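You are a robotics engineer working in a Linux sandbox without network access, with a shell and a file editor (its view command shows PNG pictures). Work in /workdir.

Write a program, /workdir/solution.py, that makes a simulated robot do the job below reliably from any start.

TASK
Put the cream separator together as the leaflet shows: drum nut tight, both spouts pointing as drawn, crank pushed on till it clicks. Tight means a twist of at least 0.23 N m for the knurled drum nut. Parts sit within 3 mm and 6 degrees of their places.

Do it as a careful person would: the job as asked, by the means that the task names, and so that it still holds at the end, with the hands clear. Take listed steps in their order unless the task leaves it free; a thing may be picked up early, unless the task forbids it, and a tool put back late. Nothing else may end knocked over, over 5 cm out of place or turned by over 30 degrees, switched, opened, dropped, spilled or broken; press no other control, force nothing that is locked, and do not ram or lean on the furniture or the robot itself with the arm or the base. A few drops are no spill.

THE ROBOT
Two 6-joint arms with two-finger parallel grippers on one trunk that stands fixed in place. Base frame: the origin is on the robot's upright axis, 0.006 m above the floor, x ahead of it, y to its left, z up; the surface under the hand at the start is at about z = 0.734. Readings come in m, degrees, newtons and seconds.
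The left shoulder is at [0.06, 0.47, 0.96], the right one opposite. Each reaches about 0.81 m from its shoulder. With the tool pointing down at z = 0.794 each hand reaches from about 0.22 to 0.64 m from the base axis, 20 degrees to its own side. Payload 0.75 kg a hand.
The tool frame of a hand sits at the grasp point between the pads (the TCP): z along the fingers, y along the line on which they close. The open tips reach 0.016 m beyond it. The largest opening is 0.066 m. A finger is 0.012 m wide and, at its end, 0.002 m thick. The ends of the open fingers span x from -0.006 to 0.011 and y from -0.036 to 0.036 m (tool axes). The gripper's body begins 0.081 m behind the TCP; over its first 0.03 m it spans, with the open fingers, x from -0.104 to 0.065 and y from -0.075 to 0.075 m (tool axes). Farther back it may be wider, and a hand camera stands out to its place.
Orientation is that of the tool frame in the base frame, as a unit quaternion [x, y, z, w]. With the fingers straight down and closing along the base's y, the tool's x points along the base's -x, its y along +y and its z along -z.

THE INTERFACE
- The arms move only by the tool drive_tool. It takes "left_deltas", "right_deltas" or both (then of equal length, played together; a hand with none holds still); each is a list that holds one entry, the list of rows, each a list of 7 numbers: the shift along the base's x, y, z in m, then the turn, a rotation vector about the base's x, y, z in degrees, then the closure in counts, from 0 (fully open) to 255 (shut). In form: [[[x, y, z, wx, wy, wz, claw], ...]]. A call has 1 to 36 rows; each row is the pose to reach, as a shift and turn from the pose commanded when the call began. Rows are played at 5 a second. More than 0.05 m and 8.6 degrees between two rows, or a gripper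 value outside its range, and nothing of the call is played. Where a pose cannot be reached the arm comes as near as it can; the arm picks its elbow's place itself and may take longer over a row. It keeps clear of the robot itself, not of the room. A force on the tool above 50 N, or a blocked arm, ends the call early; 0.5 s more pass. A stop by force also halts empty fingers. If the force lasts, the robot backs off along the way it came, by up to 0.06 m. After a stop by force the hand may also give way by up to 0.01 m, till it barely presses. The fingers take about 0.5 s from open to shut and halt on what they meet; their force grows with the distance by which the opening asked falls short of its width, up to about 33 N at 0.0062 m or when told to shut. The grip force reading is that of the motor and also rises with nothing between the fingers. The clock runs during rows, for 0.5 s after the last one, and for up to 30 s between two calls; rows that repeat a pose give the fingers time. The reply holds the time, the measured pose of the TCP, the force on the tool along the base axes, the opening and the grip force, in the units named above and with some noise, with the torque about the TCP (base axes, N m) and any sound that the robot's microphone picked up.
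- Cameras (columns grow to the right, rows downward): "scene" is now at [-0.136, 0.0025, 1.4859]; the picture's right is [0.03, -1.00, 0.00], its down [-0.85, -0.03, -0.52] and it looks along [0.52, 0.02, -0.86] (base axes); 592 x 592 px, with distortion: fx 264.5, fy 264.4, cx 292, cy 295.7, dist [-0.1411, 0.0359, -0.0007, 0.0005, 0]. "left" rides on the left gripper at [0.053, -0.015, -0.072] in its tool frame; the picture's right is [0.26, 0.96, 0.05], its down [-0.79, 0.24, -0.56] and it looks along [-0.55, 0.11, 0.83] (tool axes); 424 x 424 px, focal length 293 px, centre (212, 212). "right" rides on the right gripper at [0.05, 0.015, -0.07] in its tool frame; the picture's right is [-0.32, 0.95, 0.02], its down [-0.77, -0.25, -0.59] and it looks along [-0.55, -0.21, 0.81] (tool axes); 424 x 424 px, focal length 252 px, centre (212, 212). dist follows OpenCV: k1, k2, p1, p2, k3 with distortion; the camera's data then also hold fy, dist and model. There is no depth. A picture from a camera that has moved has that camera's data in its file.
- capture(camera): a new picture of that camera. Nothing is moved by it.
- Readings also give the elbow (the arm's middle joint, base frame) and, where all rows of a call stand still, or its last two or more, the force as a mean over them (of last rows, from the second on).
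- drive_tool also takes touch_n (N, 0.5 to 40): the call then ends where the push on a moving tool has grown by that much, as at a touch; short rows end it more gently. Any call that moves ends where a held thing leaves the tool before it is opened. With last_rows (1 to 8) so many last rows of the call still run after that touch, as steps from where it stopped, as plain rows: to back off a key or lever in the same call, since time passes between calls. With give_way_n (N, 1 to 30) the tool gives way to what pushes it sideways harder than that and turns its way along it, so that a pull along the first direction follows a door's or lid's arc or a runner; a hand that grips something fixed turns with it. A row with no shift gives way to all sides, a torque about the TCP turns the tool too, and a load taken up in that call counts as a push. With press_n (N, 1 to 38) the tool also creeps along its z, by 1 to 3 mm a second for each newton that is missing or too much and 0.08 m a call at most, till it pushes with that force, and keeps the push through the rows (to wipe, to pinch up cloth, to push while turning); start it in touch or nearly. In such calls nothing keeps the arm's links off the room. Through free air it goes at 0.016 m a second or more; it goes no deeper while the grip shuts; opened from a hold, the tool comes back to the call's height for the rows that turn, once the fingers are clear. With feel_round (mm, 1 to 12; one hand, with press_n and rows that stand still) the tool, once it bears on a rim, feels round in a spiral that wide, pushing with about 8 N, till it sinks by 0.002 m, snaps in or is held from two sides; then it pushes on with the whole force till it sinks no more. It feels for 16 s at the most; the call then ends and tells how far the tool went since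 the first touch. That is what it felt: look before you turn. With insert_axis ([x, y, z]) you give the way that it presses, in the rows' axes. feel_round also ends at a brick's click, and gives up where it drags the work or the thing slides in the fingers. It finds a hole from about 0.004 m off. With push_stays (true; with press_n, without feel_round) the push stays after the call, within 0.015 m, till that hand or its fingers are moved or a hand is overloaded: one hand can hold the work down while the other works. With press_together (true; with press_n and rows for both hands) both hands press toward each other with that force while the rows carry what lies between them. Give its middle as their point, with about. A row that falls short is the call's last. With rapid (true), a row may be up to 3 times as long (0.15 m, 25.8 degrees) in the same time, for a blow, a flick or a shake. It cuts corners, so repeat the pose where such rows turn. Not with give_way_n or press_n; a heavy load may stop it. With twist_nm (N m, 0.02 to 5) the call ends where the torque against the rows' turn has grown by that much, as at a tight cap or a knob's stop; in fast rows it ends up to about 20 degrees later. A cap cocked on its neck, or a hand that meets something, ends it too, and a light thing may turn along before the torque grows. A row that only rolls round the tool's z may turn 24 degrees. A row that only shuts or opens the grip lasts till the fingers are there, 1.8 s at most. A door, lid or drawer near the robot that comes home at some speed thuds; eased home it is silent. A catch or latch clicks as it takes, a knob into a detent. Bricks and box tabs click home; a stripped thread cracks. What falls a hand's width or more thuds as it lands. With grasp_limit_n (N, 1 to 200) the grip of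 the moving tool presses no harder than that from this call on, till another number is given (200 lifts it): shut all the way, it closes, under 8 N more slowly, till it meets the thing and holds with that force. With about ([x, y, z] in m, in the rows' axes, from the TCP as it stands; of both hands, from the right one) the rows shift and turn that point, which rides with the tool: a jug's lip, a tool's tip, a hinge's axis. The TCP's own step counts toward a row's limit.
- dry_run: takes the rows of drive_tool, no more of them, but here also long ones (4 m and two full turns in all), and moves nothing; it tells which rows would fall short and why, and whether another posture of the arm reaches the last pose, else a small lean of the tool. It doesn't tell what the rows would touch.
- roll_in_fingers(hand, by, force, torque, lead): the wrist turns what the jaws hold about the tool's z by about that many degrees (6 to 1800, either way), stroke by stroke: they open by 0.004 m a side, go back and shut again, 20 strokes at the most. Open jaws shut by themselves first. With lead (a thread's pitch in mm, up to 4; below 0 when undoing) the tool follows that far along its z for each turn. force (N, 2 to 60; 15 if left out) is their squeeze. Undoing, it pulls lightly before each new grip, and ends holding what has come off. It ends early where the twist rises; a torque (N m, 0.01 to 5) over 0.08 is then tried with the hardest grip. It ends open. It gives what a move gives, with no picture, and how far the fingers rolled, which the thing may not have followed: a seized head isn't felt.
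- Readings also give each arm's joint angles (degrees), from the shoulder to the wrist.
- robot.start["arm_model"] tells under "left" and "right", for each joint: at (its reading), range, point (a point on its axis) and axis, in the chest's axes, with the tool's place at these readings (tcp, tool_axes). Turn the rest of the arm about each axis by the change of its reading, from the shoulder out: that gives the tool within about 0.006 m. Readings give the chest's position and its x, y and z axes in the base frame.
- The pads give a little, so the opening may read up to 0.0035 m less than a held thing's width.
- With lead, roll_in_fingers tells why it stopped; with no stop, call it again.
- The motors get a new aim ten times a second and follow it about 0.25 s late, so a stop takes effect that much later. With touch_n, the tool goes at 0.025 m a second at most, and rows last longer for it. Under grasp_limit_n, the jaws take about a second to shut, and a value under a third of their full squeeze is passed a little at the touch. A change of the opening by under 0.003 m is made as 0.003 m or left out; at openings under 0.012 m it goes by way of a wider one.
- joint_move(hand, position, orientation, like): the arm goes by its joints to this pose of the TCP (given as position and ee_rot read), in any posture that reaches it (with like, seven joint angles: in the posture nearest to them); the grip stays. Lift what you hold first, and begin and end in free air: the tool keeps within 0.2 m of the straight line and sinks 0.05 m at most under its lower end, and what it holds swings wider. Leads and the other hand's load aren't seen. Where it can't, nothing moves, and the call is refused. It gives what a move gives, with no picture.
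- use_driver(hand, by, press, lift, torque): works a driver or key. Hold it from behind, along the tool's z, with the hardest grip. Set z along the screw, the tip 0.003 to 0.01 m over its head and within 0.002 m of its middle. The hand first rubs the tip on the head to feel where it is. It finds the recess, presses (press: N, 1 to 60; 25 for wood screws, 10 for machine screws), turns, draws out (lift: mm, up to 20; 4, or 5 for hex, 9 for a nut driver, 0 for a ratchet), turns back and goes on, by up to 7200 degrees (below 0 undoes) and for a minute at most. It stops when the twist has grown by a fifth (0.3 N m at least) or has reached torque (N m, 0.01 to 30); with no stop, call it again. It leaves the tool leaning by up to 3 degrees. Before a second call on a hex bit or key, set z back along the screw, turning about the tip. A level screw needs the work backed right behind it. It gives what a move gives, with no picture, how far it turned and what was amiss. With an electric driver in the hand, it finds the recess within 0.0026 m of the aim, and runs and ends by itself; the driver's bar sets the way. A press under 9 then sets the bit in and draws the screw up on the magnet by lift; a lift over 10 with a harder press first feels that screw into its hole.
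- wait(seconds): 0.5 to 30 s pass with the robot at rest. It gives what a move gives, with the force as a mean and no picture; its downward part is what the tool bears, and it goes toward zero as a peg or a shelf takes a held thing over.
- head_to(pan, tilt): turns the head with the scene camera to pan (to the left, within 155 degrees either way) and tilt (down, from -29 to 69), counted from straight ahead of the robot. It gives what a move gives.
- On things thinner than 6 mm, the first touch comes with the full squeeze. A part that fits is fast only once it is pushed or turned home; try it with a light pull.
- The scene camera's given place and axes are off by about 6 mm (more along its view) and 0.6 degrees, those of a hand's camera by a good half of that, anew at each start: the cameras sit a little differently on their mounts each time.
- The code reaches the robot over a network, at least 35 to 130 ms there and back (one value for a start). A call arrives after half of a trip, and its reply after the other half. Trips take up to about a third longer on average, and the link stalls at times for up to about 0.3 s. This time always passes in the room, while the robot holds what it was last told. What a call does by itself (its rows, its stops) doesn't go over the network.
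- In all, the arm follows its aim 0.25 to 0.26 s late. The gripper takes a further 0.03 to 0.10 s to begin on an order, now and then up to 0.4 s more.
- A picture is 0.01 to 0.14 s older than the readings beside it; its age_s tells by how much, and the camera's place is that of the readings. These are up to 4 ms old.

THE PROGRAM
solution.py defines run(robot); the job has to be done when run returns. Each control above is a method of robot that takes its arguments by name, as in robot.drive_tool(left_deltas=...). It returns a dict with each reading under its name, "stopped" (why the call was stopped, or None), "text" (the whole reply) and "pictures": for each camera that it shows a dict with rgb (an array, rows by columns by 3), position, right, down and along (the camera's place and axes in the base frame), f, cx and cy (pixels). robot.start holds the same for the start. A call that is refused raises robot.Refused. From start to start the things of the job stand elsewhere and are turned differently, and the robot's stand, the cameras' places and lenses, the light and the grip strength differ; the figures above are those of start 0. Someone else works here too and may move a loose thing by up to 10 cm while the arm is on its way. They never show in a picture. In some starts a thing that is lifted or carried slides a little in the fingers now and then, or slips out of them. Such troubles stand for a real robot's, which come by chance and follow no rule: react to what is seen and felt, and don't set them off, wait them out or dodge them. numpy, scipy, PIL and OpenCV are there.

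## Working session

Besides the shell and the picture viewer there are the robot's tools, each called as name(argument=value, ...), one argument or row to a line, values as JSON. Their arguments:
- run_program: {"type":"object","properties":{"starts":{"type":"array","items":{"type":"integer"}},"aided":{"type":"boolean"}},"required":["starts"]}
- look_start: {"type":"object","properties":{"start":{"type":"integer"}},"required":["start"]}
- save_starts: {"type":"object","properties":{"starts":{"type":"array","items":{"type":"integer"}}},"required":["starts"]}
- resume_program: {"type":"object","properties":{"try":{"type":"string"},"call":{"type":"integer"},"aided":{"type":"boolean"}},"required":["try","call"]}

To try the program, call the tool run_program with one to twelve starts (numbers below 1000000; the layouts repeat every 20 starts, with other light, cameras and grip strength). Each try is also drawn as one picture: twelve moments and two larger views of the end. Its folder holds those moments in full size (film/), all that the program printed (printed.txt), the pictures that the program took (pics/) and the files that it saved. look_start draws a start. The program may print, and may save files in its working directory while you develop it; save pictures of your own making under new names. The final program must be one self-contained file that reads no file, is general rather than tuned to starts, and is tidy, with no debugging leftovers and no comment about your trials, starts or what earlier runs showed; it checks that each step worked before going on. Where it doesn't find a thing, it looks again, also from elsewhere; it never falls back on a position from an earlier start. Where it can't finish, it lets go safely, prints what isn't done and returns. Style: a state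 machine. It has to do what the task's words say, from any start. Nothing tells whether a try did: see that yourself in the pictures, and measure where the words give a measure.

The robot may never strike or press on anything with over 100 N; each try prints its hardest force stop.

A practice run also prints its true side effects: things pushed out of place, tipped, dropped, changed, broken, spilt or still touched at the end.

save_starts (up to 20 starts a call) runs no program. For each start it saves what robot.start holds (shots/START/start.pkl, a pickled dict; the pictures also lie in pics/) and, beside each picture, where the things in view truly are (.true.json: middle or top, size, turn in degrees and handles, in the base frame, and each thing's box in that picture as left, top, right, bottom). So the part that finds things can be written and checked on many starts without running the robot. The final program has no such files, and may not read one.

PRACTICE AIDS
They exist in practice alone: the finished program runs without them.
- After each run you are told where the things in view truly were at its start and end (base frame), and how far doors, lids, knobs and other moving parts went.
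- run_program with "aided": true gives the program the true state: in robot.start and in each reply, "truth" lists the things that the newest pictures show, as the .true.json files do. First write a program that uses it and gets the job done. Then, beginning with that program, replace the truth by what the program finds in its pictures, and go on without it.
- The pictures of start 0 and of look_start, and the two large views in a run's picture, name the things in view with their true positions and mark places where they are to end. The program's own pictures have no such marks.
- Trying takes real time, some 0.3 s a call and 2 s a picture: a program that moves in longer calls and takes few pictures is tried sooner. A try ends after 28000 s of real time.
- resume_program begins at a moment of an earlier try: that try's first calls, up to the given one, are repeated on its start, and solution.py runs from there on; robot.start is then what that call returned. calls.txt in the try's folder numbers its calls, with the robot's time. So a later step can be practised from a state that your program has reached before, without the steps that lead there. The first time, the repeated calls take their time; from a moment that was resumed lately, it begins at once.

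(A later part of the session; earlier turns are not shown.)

run_program(
  starts=[304,307,310,311,312,313,314,315,316,319],
)

```text
start 304: the program ran to its end; ended at 1645 s after 916 calls; force stops 0; side effects: none; picture: runs/049_start304/film.png
truly, at the start (base frame, m): rubber sealing ring middle [0.466, -0.284, 0.759], turned 96.0 degrees; disc carrier middle [0.458, -0.178, 0.777], turned 68.0 degrees; cone disc middle [0.433, 0.353, 0.777], turned -27.0 degrees; cone disc middle [0.408, 0.272, 0.777], turned -138.0 degrees; cone disc middle [0.384, 0.192, 0.777], turned -75.0 degrees; cone disc middle [0.359, 0.111, 0.777], turned -20.0 degrees; cone disc middle [0.514, 0.328, 0.777], turned 15.0 degrees; cone disc middle [0.489, 0.248, 0.777], turned -84.0 degrees; cone disc middle [0.465, 0.167, 0.777], turned -85.0 degrees; cone disc middle [0.44, 0.086, 0.777], turned 168.0 degrees; brass top disc middle [0.609, 0.37, 0.759], turned 142.0 degrees; drum cover middle [0.358, -0.192, 0.782], turned 68.0 degrees; white milk spout middle [0.616, 0.058, 0.779], turned 57.0 degrees; yellow cream spout middle [0.708, -0.172, 0.772], turned 28.0 degrees; float chamber middle [0.739, 0.288, 0.765], turned 100.0 degrees; red float middle [0.386, -0.012, 0.757], turned 34.0 degrees
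truly, at the end (base frame, m): white milk spout middle [0.529, -0.044, 0.892], turned 166.0 degrees; yellow cream spout middle [0.478, -0.074, 0.947], turned -104.0 degrees; float chamber middle [0.518, -0.084, 0.988], turned 75.0 degrees; milk tank middle [0.518, -0.084, 1.047], turned 153.0 degrees; white tap plug middle [0.519, -0.084, 1.063], turned -163.0 degrees; crank handle middle [0.475, -0.188, 0.803], turned 167.0 degrees
The ring is in place, within 0.5 mm and 0.7 degrees.
The carrier is in place, within 0.6 mm and 0.1 degrees.
The disc is in place, within 0.8 mm and 0.4 degrees.
The disc is in place, within 0.1 mm and 0.6 degrees.
The disc is in place, within 0.3 mm and 0.3 degrees.
The disc is in place, within 0.9 mm and 0.3 degrees.
The disc is in place, within 0.5 mm and 0.4 degrees.
The disc is in place, within 0.5 mm and 0.2 degrees.
The disc is in place, within 0.5 mm and 0.4 degrees.
The disc is in place, within 0.6 mm and 0.2 degrees.
The top disc is in place, within 0.8 mm and 0.7 degrees.
The cover is in place, within 0.6 mm and 0.6 degrees.
The nut is in place, within 1.0 mm and 0.4 degrees.
The milk spout is in place, within 1.1 mm and 0.4 degrees.
The cream spout is in place, within 1.3 mm and 0.2 degrees.
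The chamber is in place, within 1.2 mm and 0.3 degrees.
The float is in place, within 1.0 mm and 1.0 degrees.
The tank is in place, within 0.9 mm and 0.1 degrees.
The plug is in place, within 1.6 mm and 0.9 degrees.
The crank is in place, within 0.5 mm and 0.2 degrees.
The separator is put together.

start 307: the program ran to its end; ended at 1661 s after 910 calls; force stops 0; side effects: none; picture: runs/049_start307/film.png
truly, at the start (base frame, m): rubber sealing ring middle [0.427, -0.02, 0.749], turned 77.0 degrees; disc carrier middle [0.348, -0.065, 0.766], turned -156.0 degrees; cone disc middle [0.248, 0.447, 0.766], turned -160.0 degrees; cone disc middle [0.258, 0.364, 0.766], turned 60.0 degrees; cone disc middle [0.267, 0.281, 0.766], turned -170.0 degrees; cone disc middle [0.276, 0.198, 0.766], turned 107.0 degrees; cone disc middle [0.331, 0.456, 0.766], turned 45.0 degrees; cone disc middle [0.341, 0.373, 0.766], turned -44.0 degrees; cone disc middle [0.35, 0.29, 0.766], turned -136.0 degrees; cone disc middle [0.359, 0.207, 0.766], turned -63.0 degrees; brass top disc middle [0.45, 0.686, 0.749], turned -83.0 degrees; drum cover middle [0.362, 0.112, 0.772], turned -77.0 degrees; white milk spout middle [0.514, 0.32, 0.768], turned 111.0 degrees; yellow cream spout middle [0.649, -0.037, 0.761], turned 18.0 degrees; float chamber middle [0.562, 0.489, 0.754], turned -178.0 degrees; milk tank middle [0.651, -0.322, 0.778], turned -22.0 degrees
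truly, at the end (base frame, m): white milk spout middle [0.463, 0.179, 0.881], turned -171.0 degrees; yellow cream spout middle [0.429, 0.134, 0.935], turned -83.0 degrees; float chamber middle [0.47, 0.138, 0.976], turned 137.0 degrees; milk tank middle [0.47, 0.138, 1.034], turned 83.0 degrees; white tap plug middle [0.47, 0.138, 1.05], turned -173.0 degrees; crank handle middle [0.46, 0.026, 0.796], turned -172.0 degrees; drying board middle [0.304, 0.328, 0.757], turned -84.0 degrees
The ring is in place, within 0.3 mm and 0.7 degrees.
The carrier is in place, within 0.8 mm and 0.4 degrees.
The disc is in place, within 0.5 mm and 0.6 degrees.
The disc is in place, within 0.9 mm and 0.3 degrees.
The disc is in place, within 1.1 mm and 0.4 degrees.
The disc is in place, within 0.8 mm and 0.5 degrees.
The disc is in place, within 0.8 mm and 0.2 degrees.
The disc is in place, within 0.9 mm and 0.1 degrees.
The disc is in place, within 1.0 mm and 0.3 degrees.
The disc is in place, within 0.5 mm and 0.2 degrees.
The top disc is in place, within 0.6 mm and 0.8 degrees.
The cover is in place, within 0.6 mm and 0.5 degrees.
carry: stopped in row 10 (right hand): the held thing left the tool; the commanded pose is now the measured one
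The nut is in place, within 1.1 mm and 1.9 degrees.
The milk spout is in place, within 0.7 mm and 0.8 degrees.
The cream spout is in place, within 1.2 mm and 0.2 degrees.
The chamber is in place, within 1.0 mm and 0.3 degrees.
The float is in place, within 2.1 mm and 0.7 degrees.
The tank is in place, within 1.0 mm and 1.1 degrees.
The plug is in place, within 0.8 mm and 0.4 degrees.
The crank is in place, within 0.8 mm and 0.7 degrees.
The separator is put together.

start 310: the program ran to its end; ended at 1786 s after 912 calls; force stops 0; side effects: none; picture: runs/049_start310/film.png
truly, at the start (base frame, m): rubber sealing ring middle [0.46, -0.051, 0.745], turned 102.0 degrees; disc carrier middle [0.31, 0.144, 0.765], turned -151.0 degrees; cone disc middle [0.226, 0.518, 0.765], turned -14.0 degrees; cone disc middle [0.23, 0.428, 0.765], turned -170.0 degrees; cone disc middle [0.235, 0.338, 0.765], turned 103.0 degrees; cone disc middle [0.239, 0.247, 0.765], turned -127.0 degrees; cone disc middle [0.316, 0.523, 0.765], turned -179.0 degrees; cone disc middle [0.321, 0.432, 0.765], turned 30.0 degrees; cone disc middle [0.325, 0.342, 0.765], turned -21.0 degrees; cone disc middle [0.329, 0.252, 0.765], turned -113.0 degrees; brass top disc middle [0.26, 0.618, 0.746], turned -59.0 degrees; drum cover middle [0.462, -0.396, 0.77], turned -27.0 degrees; white milk spout middle [0.507, 0.328, 0.766], turned 89.0 degrees; yellow cream spout middle [0.581, 0.096, 0.759], turned -146.0 degrees; float chamber middle [0.478, 0.553, 0.752], turned -72.0 degrees; red float middle [0.256, 0.081, 0.743], turned 115.0 degrees
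truly, at the end (base frame, m): white milk spout middle [0.438, 0.16, 0.889], turned -172.0 degrees; yellow cream spout middle [0.4, 0.111, 0.947], turned -82.0 degrees; float chamber middle [0.444, 0.116, 0.991], turned -178.0 degrees; milk tank middle [0.443, 0.116, 1.054], turned 90.0 degrees; white tap plug middle [0.444, 0.117, 1.073], turned 159.0 degrees; crank handle middle [0.439, -0.005, 0.796], turned -170.0 degrees; drying board middle [0.277, 0.385, 0.755], turned -87.0 degrees
The ring is in place, within 2.1 mm and 3.1 degrees.
The carrier is in place, within 1.0 mm and 0.0 degrees.
The disc is in place, within 0.6 mm and 0.4 degrees.
The disc is in place, within 0.7 mm and 0.2 degrees.
The disc is in place, within 0.7 mm and 0.2 degrees.
The disc is in place, within 0.7 mm and 0.4 degrees.
The disc is in place, within 0.9 mm and 0.1 degrees.
The disc is in place, within 0.9 mm and 0.3 degrees.
The disc is in place, within 0.4 mm and 0.4 degrees.
The disc is in place, within 1.1 mm and 0.4 degrees.
The top disc is in place, within 0.4 mm and 0.7 degrees.
The cover is in place, within 1.0 mm and 2.3 degrees.
The nut is in place, within 0.6 mm and 0.7 degrees.
The milk spout is in place, within 1.1 mm and 0.6 degrees.
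The cream spout is in place, within 1.5 mm and 0.4 degrees.
The chamber is in place, within 1.9 mm and 0.4 degrees.
The float is in place, within 1.8 mm and 2.0 degrees.
The tank is in place, within 1.2 mm and 0.8 degrees.
The plug is in place, within 1.6 mm and 0.6 degrees.
The crank is in place, within 1.7 mm and 0.9 degrees.
The separator is put together.

start 311: the program ran to its end; ended at 324 s after 142 calls; force stops 0; side effects: none; picture: runs/049_start311/film.png
truly, at the start (base frame, m): rubber sealing ring middle [0.458, -0.129, 0.76], turned 72.0 degrees; disc carrier middle [0.316, -0.08, 0.779], turned -137.0 degrees; cone disc middle [0.289, 0.544, 0.779], turned 151.0 degrees; cone disc middle [0.293, 0.457, 0.779], turned 18.0 degrees; cone disc middle [0.296, 0.37, 0.779], turned -35.0 degrees; cone disc middle [0.299, 0.283, 0.779], turned -19.0 degrees; cone disc middle [0.377, 0.547, 0.779], turned -163.0 degrees; cone disc middle [0.38, 0.46, 0.779], turned 70.0 degrees; cone disc middle [0.383, 0.373, 0.779], turned 12.0 degrees; cone disc middle [0.386, 0.286, 0.779], turned 20.0 degrees; brass top disc middle [0.488, 0.667, 0.76], turned 132.0 degrees; drum cover middle [0.376, 0.142, 0.784], turned 94.0 degrees; white milk spout middle [0.571, 0.281, 0.78], turned 95.0 degrees; yellow cream spout middle [0.608, -0.038, 0.774], turned 75.0 degrees; float chamber middle [0.577, 0.466, 0.767], turned -27.0 degrees; red float middle [0.343, -0.001, 0.758], turned 120.0 degrees
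truly, at the end (base frame, m): rubber sealing ring middle [0.507, 0.131, 0.882], turned 170.0 degrees; disc carrier middle [0.316, -0.08, 0.779], turned -137.0 degrees; cone disc middle [0.289, 0.544, 0.779], turned 151.0 degrees; cone disc middle [0.293, 0.457, 0.779], turned 18.0 degrees; cone disc middle [0.296, 0.37, 0.779], turned -35.0 degrees; cone disc middle [0.299, 0.283, 0.779], turned -19.0 degrees; cone disc middle [0.377, 0.547, 0.779], turned -163.0 degrees; cone disc middle [0.38, 0.46, 0.779], turned 70.0 degrees; cone disc middle [0.383, 0.373, 0.779], turned 12.0 degrees; cone disc middle [0.386, 0.286, 0.779], turned 20.0 degrees; brass top disc middle [0.488, 0.667, 0.76], turned 132.0 degrees; drum cover middle [0.503, -0.018, 0.78], turned -94.0 degrees; white milk spout middle [0.571, 0.281, 0.78], turned 95.0 degrees; yellow cream spout middle [0.649, -0.03, 0.774], turned 72.0 degrees; float chamber middle [0.577, 0.466, 0.767], turned -27.0 degrees; red float middle [0.343, -0.001, 0.758], turned 120.0 degrees
grasp: the fingers are held back
Giving up: no hand can bring the ring to its place.
Not done: 1 x ring, 1 x carrier, 8 x disc, 1 x top disc, 1 x cover, 1 x nut, 1 x milk spout, 1 x cream spout, 1 x chamber, 1 x float, 1 x tank, 1 x plug, 1 x crank

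start 312: the program ran to its end; ended at 1688 s after 944 calls; force stops 0; side effects: none; picture: runs/049_start312/film.png
truly, at the start (base frame, m): rubber sealing ring middle [0.432, -0.217, 0.749], turned 114.0 degrees; disc carrier middle [0.328, -0.212, 0.769], turned -13.0 degrees; cone disc middle [0.303, 0.423, 0.769], turned -59.0 degrees; cone disc middle [0.308, 0.335, 0.769], turned 127.0 degrees; cone disc middle [0.312, 0.248, 0.769], turned -55.0 degrees; cone disc middle [0.317, 0.16, 0.769], turned -76.0 degrees; cone disc middle [0.391, 0.427, 0.769], turned -150.0 degrees; cone disc middle [0.395, 0.34, 0.769], turned 53.0 degrees; cone disc middle [0.4, 0.252, 0.769], turned 11.0 degrees; cone disc middle [0.404, 0.165, 0.769], turned -100.0 degrees; brass top disc middle [0.369, 0.059, 0.75], turned 121.0 degrees; drum cover middle [0.604, 0.108, 0.774], turned -152.0 degrees; white milk spout middle [0.648, -0.106, 0.77], turned -158.0 degrees; yellow cream spout middle [0.59, 0.223, 0.763], turned 60.0 degrees; float chamber middle [0.585, 0.39, 0.757], turned -111.0 degrees; red float middle [0.564, 0.537, 0.748], turned -72.0 degrees
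truly, at the end (base frame, m): white milk spout middle [0.503, 0.056, 0.889], turned 180.0 degrees; yellow cream spout middle [0.46, 0.013, 0.946], turned -90.0 degrees; float chamber middle [0.502, 0.013, 0.988], turned -100.0 degrees; milk tank middle [0.502, 0.014, 1.049], turned 114.0 degrees; white tap plug middle [0.502, 0.014, 1.066], turned -112.0 degrees; crank handle middle [0.48, -0.102, 0.8], turned -179.0 degrees
The ring is in place, within 0.4 mm and 0.5 degrees.
The carrier is in place, within 1.1 mm and 0.4 degrees.
The disc is in place, within 0.8 mm and 0.5 degrees.
The disc is in place, within 0.6 mm and 0.3 degrees.
The disc is in place, within 0.7 mm and 0.4 degrees.
The disc is in place, within 0.3 mm and 0.2 degrees.
The disc is in place, within 1.2 mm and 0.4 degrees.
The disc is in place, within 1.5 mm and 0.6 degrees.
The disc is in place, within 1.0 mm and 0.3 degrees.
The disc is in place, within 0.4 mm and 0.5 degrees.
The top disc is in place, within 1.4 mm and 0.4 degrees.
The cover is in place, within 1.1 mm and 0.4 degrees.
tighten: the fingers are held back
The nut is in place, within 0.3 mm and 0.2 degrees.
The milk spout is in place, within 0.6 mm and 0.5 degrees.
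The cream spout is in place, within 1.3 mm and 0.2 degrees.
The chamber is in place, within 0.4 mm and 0.2 degrees.
The float is in place, within 0.4 mm and 1.1 degrees.
The tank is in place, within 1.7 mm and 0.2 degrees.
The plug is in place, within 1.3 mm and 0.7 degrees.
The crank is in place, within 0.7 mm and 1.3 degrees.
The separator is put together.

start 313: the program ran to its end; ended at 1947 s after 1043 calls; force stops 0; side effects: none; picture: runs/049_start313/film.png
truly, at the start (base frame, m): rubber sealing ring middle [0.36, -0.204, 0.76], turned -48.0 degrees; disc carrier middle [0.361, 0.188, 0.78], turned 70.0 degrees; cone disc middle [0.337, 0.612, 0.78], turned 26.0 degrees; cone disc middle [0.321, 0.52, 0.78], turned -125.0 degrees; cone disc middle [0.306, 0.429, 0.78], turned 145.0 degrees; cone disc middle [0.29, 0.337, 0.78], turned 109.0 degrees; cone disc middle [0.429, 0.596, 0.78], turned 154.0 degrees; cone disc middle [0.413, 0.505, 0.78], turned -36.0 degrees; cone disc middle [0.397, 0.413, 0.78], turned 17.0 degrees; cone disc middle [0.382, 0.322, 0.78], turned 60.0 degrees; brass top disc middle [0.655, 0.078, 0.761], turned 96.0 degrees; drum cover middle [0.295, -0.123, 0.786], turned -76.0 degrees; white milk spout middle [0.554, -0.068, 0.782], turned 9.0 degrees; yellow cream spout middle [0.613, 0.32, 0.775], turned -9.0 degrees; float chamber middle [0.564, 0.498, 0.767], turned -102.0 degrees; red float middle [0.621, 0.664, 0.758], turned 169.0 degrees
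truly, at the end (base frame, m): white milk spout middle [0.492, 0.185, 0.907], turned 180.0 degrees; yellow cream spout middle [0.448, 0.139, 0.968], turned -89.0 degrees; float chamber middle [0.494, 0.14, 1.013], turned -166.0 degrees; milk tank middle [0.494, 0.141, 1.077], turned -112.0 degrees; white tap plug middle [0.494, 0.141, 1.095], turned 26.0 degrees; crank handle middle [0.464, 0.018, 0.815], turned -179.0 degrees; drying board middle [0.359, 0.467, 0.77], turned -100.0 degrees
The ring is in place, within 1.4 mm and 0.2 degrees.
The carrier is in place, within 0.6 mm and 0.2 degrees.
The disc is in place, within 0.3 mm and 0.2 degrees.
The disc is in place, within 0.3 mm and 0.3 degrees.
The disc is in place, within 0.8 mm and 0.4 degrees.
The disc is in place, within 1.8 mm and 0.2 degrees.
The disc is in place, within 1.4 mm and 0.1 degrees.
The disc is in place, within 1.1 mm and 0.3 degrees.
The disc is in place, within 0.5 mm and 0.4 degrees.
The disc is in place, within 1.2 mm and 0.2 degrees.
lift: stopped in row 9 (left hand): the held thing left the tool; the commanded pose is now the measured one
grasp: the fingers have missed the top disc
The top disc is in place, within 0.8 mm and 0.6 degrees.
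The cover is in place, within 1.6 mm and 0.7 degrees.
The nut is in place, within 0.6 mm and 1.3 degrees.
The milk spout is in place, within 0.2 mm and 0.1 degrees.
The cream spout is in place, within 1.0 mm and 0.4 degrees.
The chamber is in place, within 1.3 mm and 0.1 degrees.
The float is in place, within 1.6 mm and 1.2 degrees.
The tank is in place, within 1.8 mm and 0.8 degrees.
The plug is in place, within 1.8 mm and 0.2 degrees.
The crank is in place, within 1.4 mm and 0.8 degrees.
The separator is put together.

start 314: the program ran to its end; ended at 1826 s after 1016 calls; force stops 0; side effects: none; picture: runs/049_start314/film.png
truly, at the start (base frame, m): rubber sealing ring middle [0.324, -0.24, 0.75], turned 71.0 degrees; disc carrier middle [0.33, 0.164, 0.769], turned -115.0 degrees; cone disc middle [0.298, 0.664, 0.768], turned -64.0 degrees; cone disc middle [0.298, 0.578, 0.768], turned -60.0 degrees; cone disc middle [0.299, 0.493, 0.768], turned 24.0 degrees; cone disc middle [0.299, 0.407, 0.768], turned 27.0 degrees; cone disc middle [0.384, 0.664, 0.768], turned 149.0 degrees; cone disc middle [0.384, 0.579, 0.768], turned -62.0 degrees; cone disc middle [0.384, 0.493, 0.768], turned 90.0 degrees; cone disc middle [0.385, 0.408, 0.768], turned -84.0 degrees; brass top disc middle [0.652, 0.226, 0.751], turned -177.0 degrees; drum cover middle [0.372, 0.078, 0.774], turned -94.0 degrees; white milk spout middle [0.607, -0.083, 0.77], turned 53.0 degrees; yellow cream spout middle [0.694, 0.129, 0.763], turned 116.0 degrees; float chamber middle [0.576, 0.456, 0.757], turned -101.0 degrees; red float middle [0.496, 0.57, 0.748], turned -35.0 degrees
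truly, at the end (base frame, m): white milk spout middle [0.505, 0.222, 0.886], turned -180.0 degrees; yellow cream spout middle [0.463, 0.181, 0.941], turned -91.0 degrees; float chamber middle [0.504, 0.181, 0.983], turned -130.0 degrees; milk tank middle [0.503, 0.182, 1.042], turned 71.0 degrees; white tap plug middle [0.503, 0.182, 1.058], turned -41.0 degrees; crank handle middle [0.488, 0.068, 0.795], turned -179.0 degrees; drying board middle [0.341, 0.536, 0.759], turned -90.0 degrees
The ring is in place, within 0.3 mm and 0.5 degrees.
The carrier is in place, within 0.7 mm and 0.4 degrees.
The disc is in place, within 1.0 mm and 0.2 degrees.
The disc is in place, within 0.4 mm and 0.2 degrees.
The disc is in place, within 0.5 mm and 0.2 degrees.
The disc is in place, within 0.7 mm and 0.4 degrees.
The disc is in place, within 1.0 mm and 0.2 degrees.
The disc is in place, within 0.8 mm and 0.3 degrees.
The disc is in place, within 1.1 mm and 0.2 degrees.
The disc is in place, within 1.1 mm and 0.3 degrees.
The top disc is in place, within 0.7 mm and 0.2 degrees.
The cover is in place, within 0.5 mm and 0.7 degrees.
The nut is in place, within 0.7 mm and 1.0 degrees.
lift: stopped in row 7 (left hand): the held thing left the tool; the commanded pose is now the measured one
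The milk spout is in place, within 1.1 mm and 0.6 degrees.
The cream spout is in place, within 1.0 mm and 0.3 degrees.
The chamber is in place, within 1.2 mm and 0.6 degrees.
The float is in place, within 1.3 mm and 1.3 degrees.
The tank is in place, within 0.5 mm and 0.7 degrees.
The plug is in place, within 1.0 mm and 1.1 degrees.
The crank is in place, within 0.5 mm and 0.5 degrees.
The separator is put together.

start 315: the program ran to its end; ended at 1604 s after 847 calls; force stops 0; side effects: none; picture: runs/049_start315/film.png
truly, at the start (base frame, m): rubber sealing ring middle [0.387, -0.33, 0.761], turned 110.0 degrees; disc carrier middle [0.277, -0.195, 0.779], turned -161.0 degrees; cone disc middle [0.357, 0.466, 0.779], turned 176.0 degrees; cone disc middle [0.361, 0.383, 0.779], turned 51.0 degrees; cone disc middle [0.364, 0.3, 0.779], turned 163.0 degrees; cone disc middle [0.367, 0.217, 0.779], turned -176.0 degrees; cone disc middle [0.44, 0.47, 0.779], turned 91.0 degrees; cone disc middle [0.444, 0.387, 0.779], turned -137.0 degrees; cone disc middle [0.447, 0.303, 0.779], turned 160.0 degrees; cone disc middle [0.45, 0.22, 0.779], turned -104.0 degrees; brass top disc middle [0.403, 0.11, 0.761], turned 97.0 degrees; drum cover middle [0.6, 0.013, 0.784], turned -100.0 degrees; white milk spout middle [0.675, -0.165, 0.781], turned -140.0 degrees; yellow cream spout middle [0.587, 0.204, 0.774], turned -143.0 degrees; float chamber middle [0.605, 0.518, 0.767], turned 77.0 degrees; red float middle [0.548, 0.422, 0.759], turned -122.0 degrees
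truly, at the end (base frame, m): white milk spout middle [0.496, 0.098, 0.893], turned 176.0 degrees; yellow cream spout middle [0.452, 0.06, 0.947], turned -91.0 degrees; float chamber middle [0.493, 0.059, 0.988], turned -1.0 degrees; red float middle [0.548, 0.422, 0.759], turned -122.0 degrees; milk tank middle [0.549, -0.371, 0.791], turned 79.0 degrees; white tap plug middle [0.405, -0.01, 0.804], turned 98.0 degrees; crank handle middle [0.433, -0.172, 0.759], turned 150.0 degrees; ring rest middle [0.384, -0.327, 0.753], turned -83.0 degrees; drying board middle [0.404, 0.343, 0.77], turned -88.0 degrees
The ring is in place, within 0.3 mm and 0.4 degrees.
The carrier is in place, within 0.7 mm and 0.3 degrees.
The disc is in place, within 0.6 mm and 0.3 degrees.
The disc is in place, within 0.8 mm and 0.9 degrees.
The disc is in place, within 1.2 mm and 0.4 degrees.
The disc is in place, within 0.4 mm and 0.3 degrees.
The disc is in place, within 0.7 mm and 0.3 degrees.
The disc is in place, within 0.4 mm and 0.1 degrees.
The disc is in place, within 1.3 mm and 0.2 degrees.
The disc is in place, within 0.6 mm and 0.4 degrees.
The top disc is in place, within 0.7 mm and 0.3 degrees.
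The cover is in place, within 0.9 mm and 1.9 degrees.
tighten: stopped in row 36 (left hand): the held thing left the tool; the commanded pose is now the measured one
The nut is in place, within 0.6 mm and 0.9 degrees.
The milk spout is in place, within 0.9 mm and 0.4 degrees.
The cream spout is in place, within 0.7 mm and 1.9 degrees.
The chamber is in place, within 0.6 mm and 0.2 degrees.
Giving up: no hand can bring the float to its place.
Not done: 1 x float, 1 x tank, 1 x plug, 1 x crank

start 316: the program ran to its end; ended at 1741 s after 976 calls; force stops 1, the hardest at 50 N; side effects: none; picture: runs/049_start316/film.png
truly, at the start (base frame, m): rubber sealing ring middle [0.428, -0.128, 0.757], turned 49.0 degrees; disc carrier middle [0.315, -0.086, 0.777], turned 3.0 degrees; cone disc middle [0.299, 0.506, 0.776], turned 57.0 degrees; cone disc middle [0.302, 0.418, 0.776], turned 85.0 degrees; cone disc middle [0.304, 0.329, 0.776], turned 15.0 degrees; cone disc middle [0.306, 0.241, 0.776], turned 23.0 degrees; cone disc middle [0.387, 0.508, 0.776], turned -81.0 degrees; cone disc middle [0.39, 0.42, 0.776], turned -54.0 degrees; cone disc middle [0.392, 0.332, 0.776], turned 143.0 degrees; cone disc middle [0.394, 0.244, 0.776], turned 60.0 degrees; brass top disc middle [0.389, 0.09, 0.758], turned -163.0 degrees; drum cover middle [0.659, 0.042, 0.782], turned -78.0 degrees; white milk spout middle [0.634, -0.128, 0.778], turned -58.0 degrees; yellow cream spout middle [0.699, 0.171, 0.771], turned -131.0 degrees; float chamber middle [0.572, 0.558, 0.764], turned -27.0 degrees; red float middle [0.447, 0.6, 0.756], turned -12.0 degrees
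truly, at the end (base frame, m): white milk spout middle [0.518, 0.135, 0.897], turned -177.0 degrees; yellow cream spout middle [0.477, 0.09, 0.954], turned -86.0 degrees; float chamber middle [0.519, 0.093, 0.997], turned -117.0 degrees; milk tank middle [0.519, 0.092, 1.059], turned 73.0 degrees; white tap plug middle [0.519, 0.092, 1.075], turned -67.0 degrees; crank handle middle [0.507, -0.025, 0.803], turned -177.0 degrees; drying board middle [0.347, 0.375, 0.767], turned -88.0 degrees
The ring is in place, within 0.4 mm and 0.3 degrees.
The carrier is in place, within 0.3 mm and 0.1 degrees.
The disc is in place, within 0.9 mm and 0.3 degrees.
The disc is in place, within 0.6 mm and 0.4 degrees.
The disc is in place, within 1.4 mm and 0.2 degrees.
The disc is in place, within 1.2 mm and 0.3 degrees.
The disc is in place, within 0.6 mm and 0.1 degrees.
The disc is in place, within 0.9 mm and 0.1 degrees.
The disc is in place, within 0.5 mm and 0.3 degrees.
The disc is in place, within 1.1 mm and 0.2 degrees.
The top disc is in place, within 0.3 mm and 0.7 degrees.
The cover is in place, within 0.3 mm and 0.2 degrees.
tighten: stopped in row 17 (left hand): the force on the tool passed its limit at 50 N (the readings are from after the stop); the commanded pose is now the measured one
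The nut is in place, within 0.9 mm and 0.5 degrees.
The milk spout is in place, within 0.4 mm and 0.6 degrees.
The cream spout is in place, within 0.1 mm and 1.0 degrees.
The chamber is in place, within 1.3 mm and 0.5 degrees.
The float is in place, within 1.0 mm and 0.8 degrees.
The tank is in place, within 2.0 mm and 0.1 degrees.
The plug is in place, within 0.7 mm and 0.2 degrees.
The crank is in place, within 0.9 mm and 1.1 degrees.
The separator is put together.

start 319: the program ran to its end; ended at 1741 s after 965 calls; force stops 1, the hardest at 50 N; side effects: none; picture: runs/049_start319/film.png
truly, at the start (base frame, m): rubber sealing ring middle [0.458, 0.534, 0.763], turned -133.0 degrees; disc carrier middle [0.435, -0.052, 0.783], turned 110.0 degrees; cone disc middle [0.373, 0.423, 0.783], turned 7.0 degrees; cone disc middle [0.37, 0.335, 0.783], turned 135.0 degrees; cone disc middle [0.367, 0.247, 0.783], turned -123.0 degrees; cone disc middle [0.364, 0.158, 0.783], turned -13.0 degrees; cone disc middle [0.461, 0.42, 0.783], turned 156.0 degrees; cone disc middle [0.458, 0.332, 0.783], turned 91.0 degrees; cone disc middle [0.455, 0.243, 0.783], turned -167.0 degrees; cone disc middle [0.452, 0.155, 0.783], turned 109.0 degrees; brass top disc middle [0.341, 0.047, 0.764], turned 59.0 degrees; drum cover middle [0.326, -0.235, 0.789], turned -109.0 degrees; white milk spout middle [0.659, 0.203, 0.785], turned 89.0 degrees; yellow cream spout middle [0.734, -0.168, 0.778], turned 92.0 degrees; float chamber middle [0.618, 0.354, 0.771], turned -87.0 degrees; red float middle [0.368, -0.392, 0.762], turned 86.0 degrees
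truly, at the end (base frame, m): white milk spout middle [0.551, 0.037, 0.904], turned 175.0 degrees; yellow cream spout middle [0.504, -0.005, 0.961], turned -94.0 degrees; float chamber middle [0.546, -0.009, 1.004], turned -89.0 degrees; milk tank middle [0.547, -0.009, 1.066], turned 160.0 degrees; white tap plug middle [0.547, -0.008, 1.082], turned 56.0 degrees; crank handle middle [0.516, -0.12, 0.814], turned 177.0 degrees; ring rest middle [0.457, 0.532, 0.755], turned -109.0 degrees
The ring is in place, within 0.3 mm and 0.3 degrees.
The carrier is in place, within 0.6 mm and 0.3 degrees.
The disc is in place, within 0.5 mm and 0.1 degrees.
The disc is in place, within 0.4 mm and 0.2 degrees.
The disc is in place, within 1.2 mm and 0.1 degrees.
The disc is in place, within 0.8 mm and 0.1 degrees.
The disc is in place, within 1.4 mm and 0.4 degrees.
The disc is in place, within 0.8 mm and 0.4 degrees.
The disc is in place, within 0.6 mm and 0.4 degrees.
The disc is in place, within 0.9 mm and 0.2 degrees.
The top disc is in place, within 0.5 mm and 0.4 degrees.
The cover is in place, within 0.7 mm and 1.9 degrees.
tighten: the fingers are held back
tighten: stopped in row 12 (right hand): the force on the tool passed its limit at 50 N (the readings are from after the stop); the commanded pose is now the measured one
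The nut is in place, within 1.3 mm and 2.1 degrees.
The milk spout is in place, within 1.5 mm and 0.6 degrees.
The cream spout is in place, within 0.8 mm and 0.3 degrees.
The chamber is in place, within 0.9 mm and 0.4 degrees.
The float is in place, within 1.9 mm and 0.7 degrees.
The tank is in place, within 2.2 mm and 0.1 degrees.
The plug is in place, within 0.9 mm and 1.0 degrees.
The crank is in place, within 0.3 mm and 0.4 degrees.
The separator is put together.
```

```bash
cd /workdir && ls && ls runs | tail -20
```

```text
crop.py
dev
fin.py
mk.py
mo.py
o.sh
old
pics
runs
shots
show.py
solution.py
src
start0
tmp
tv.py
047_start222
047_start223
047_start225
047_start226
047_start228
047_start229
047_start237
047_start238
048_start244
048_start256
049_start304
049_start307
049_start310
049_start311
049_start312
049_start313
049_start314
049_start315
049_start316
049_start319
```

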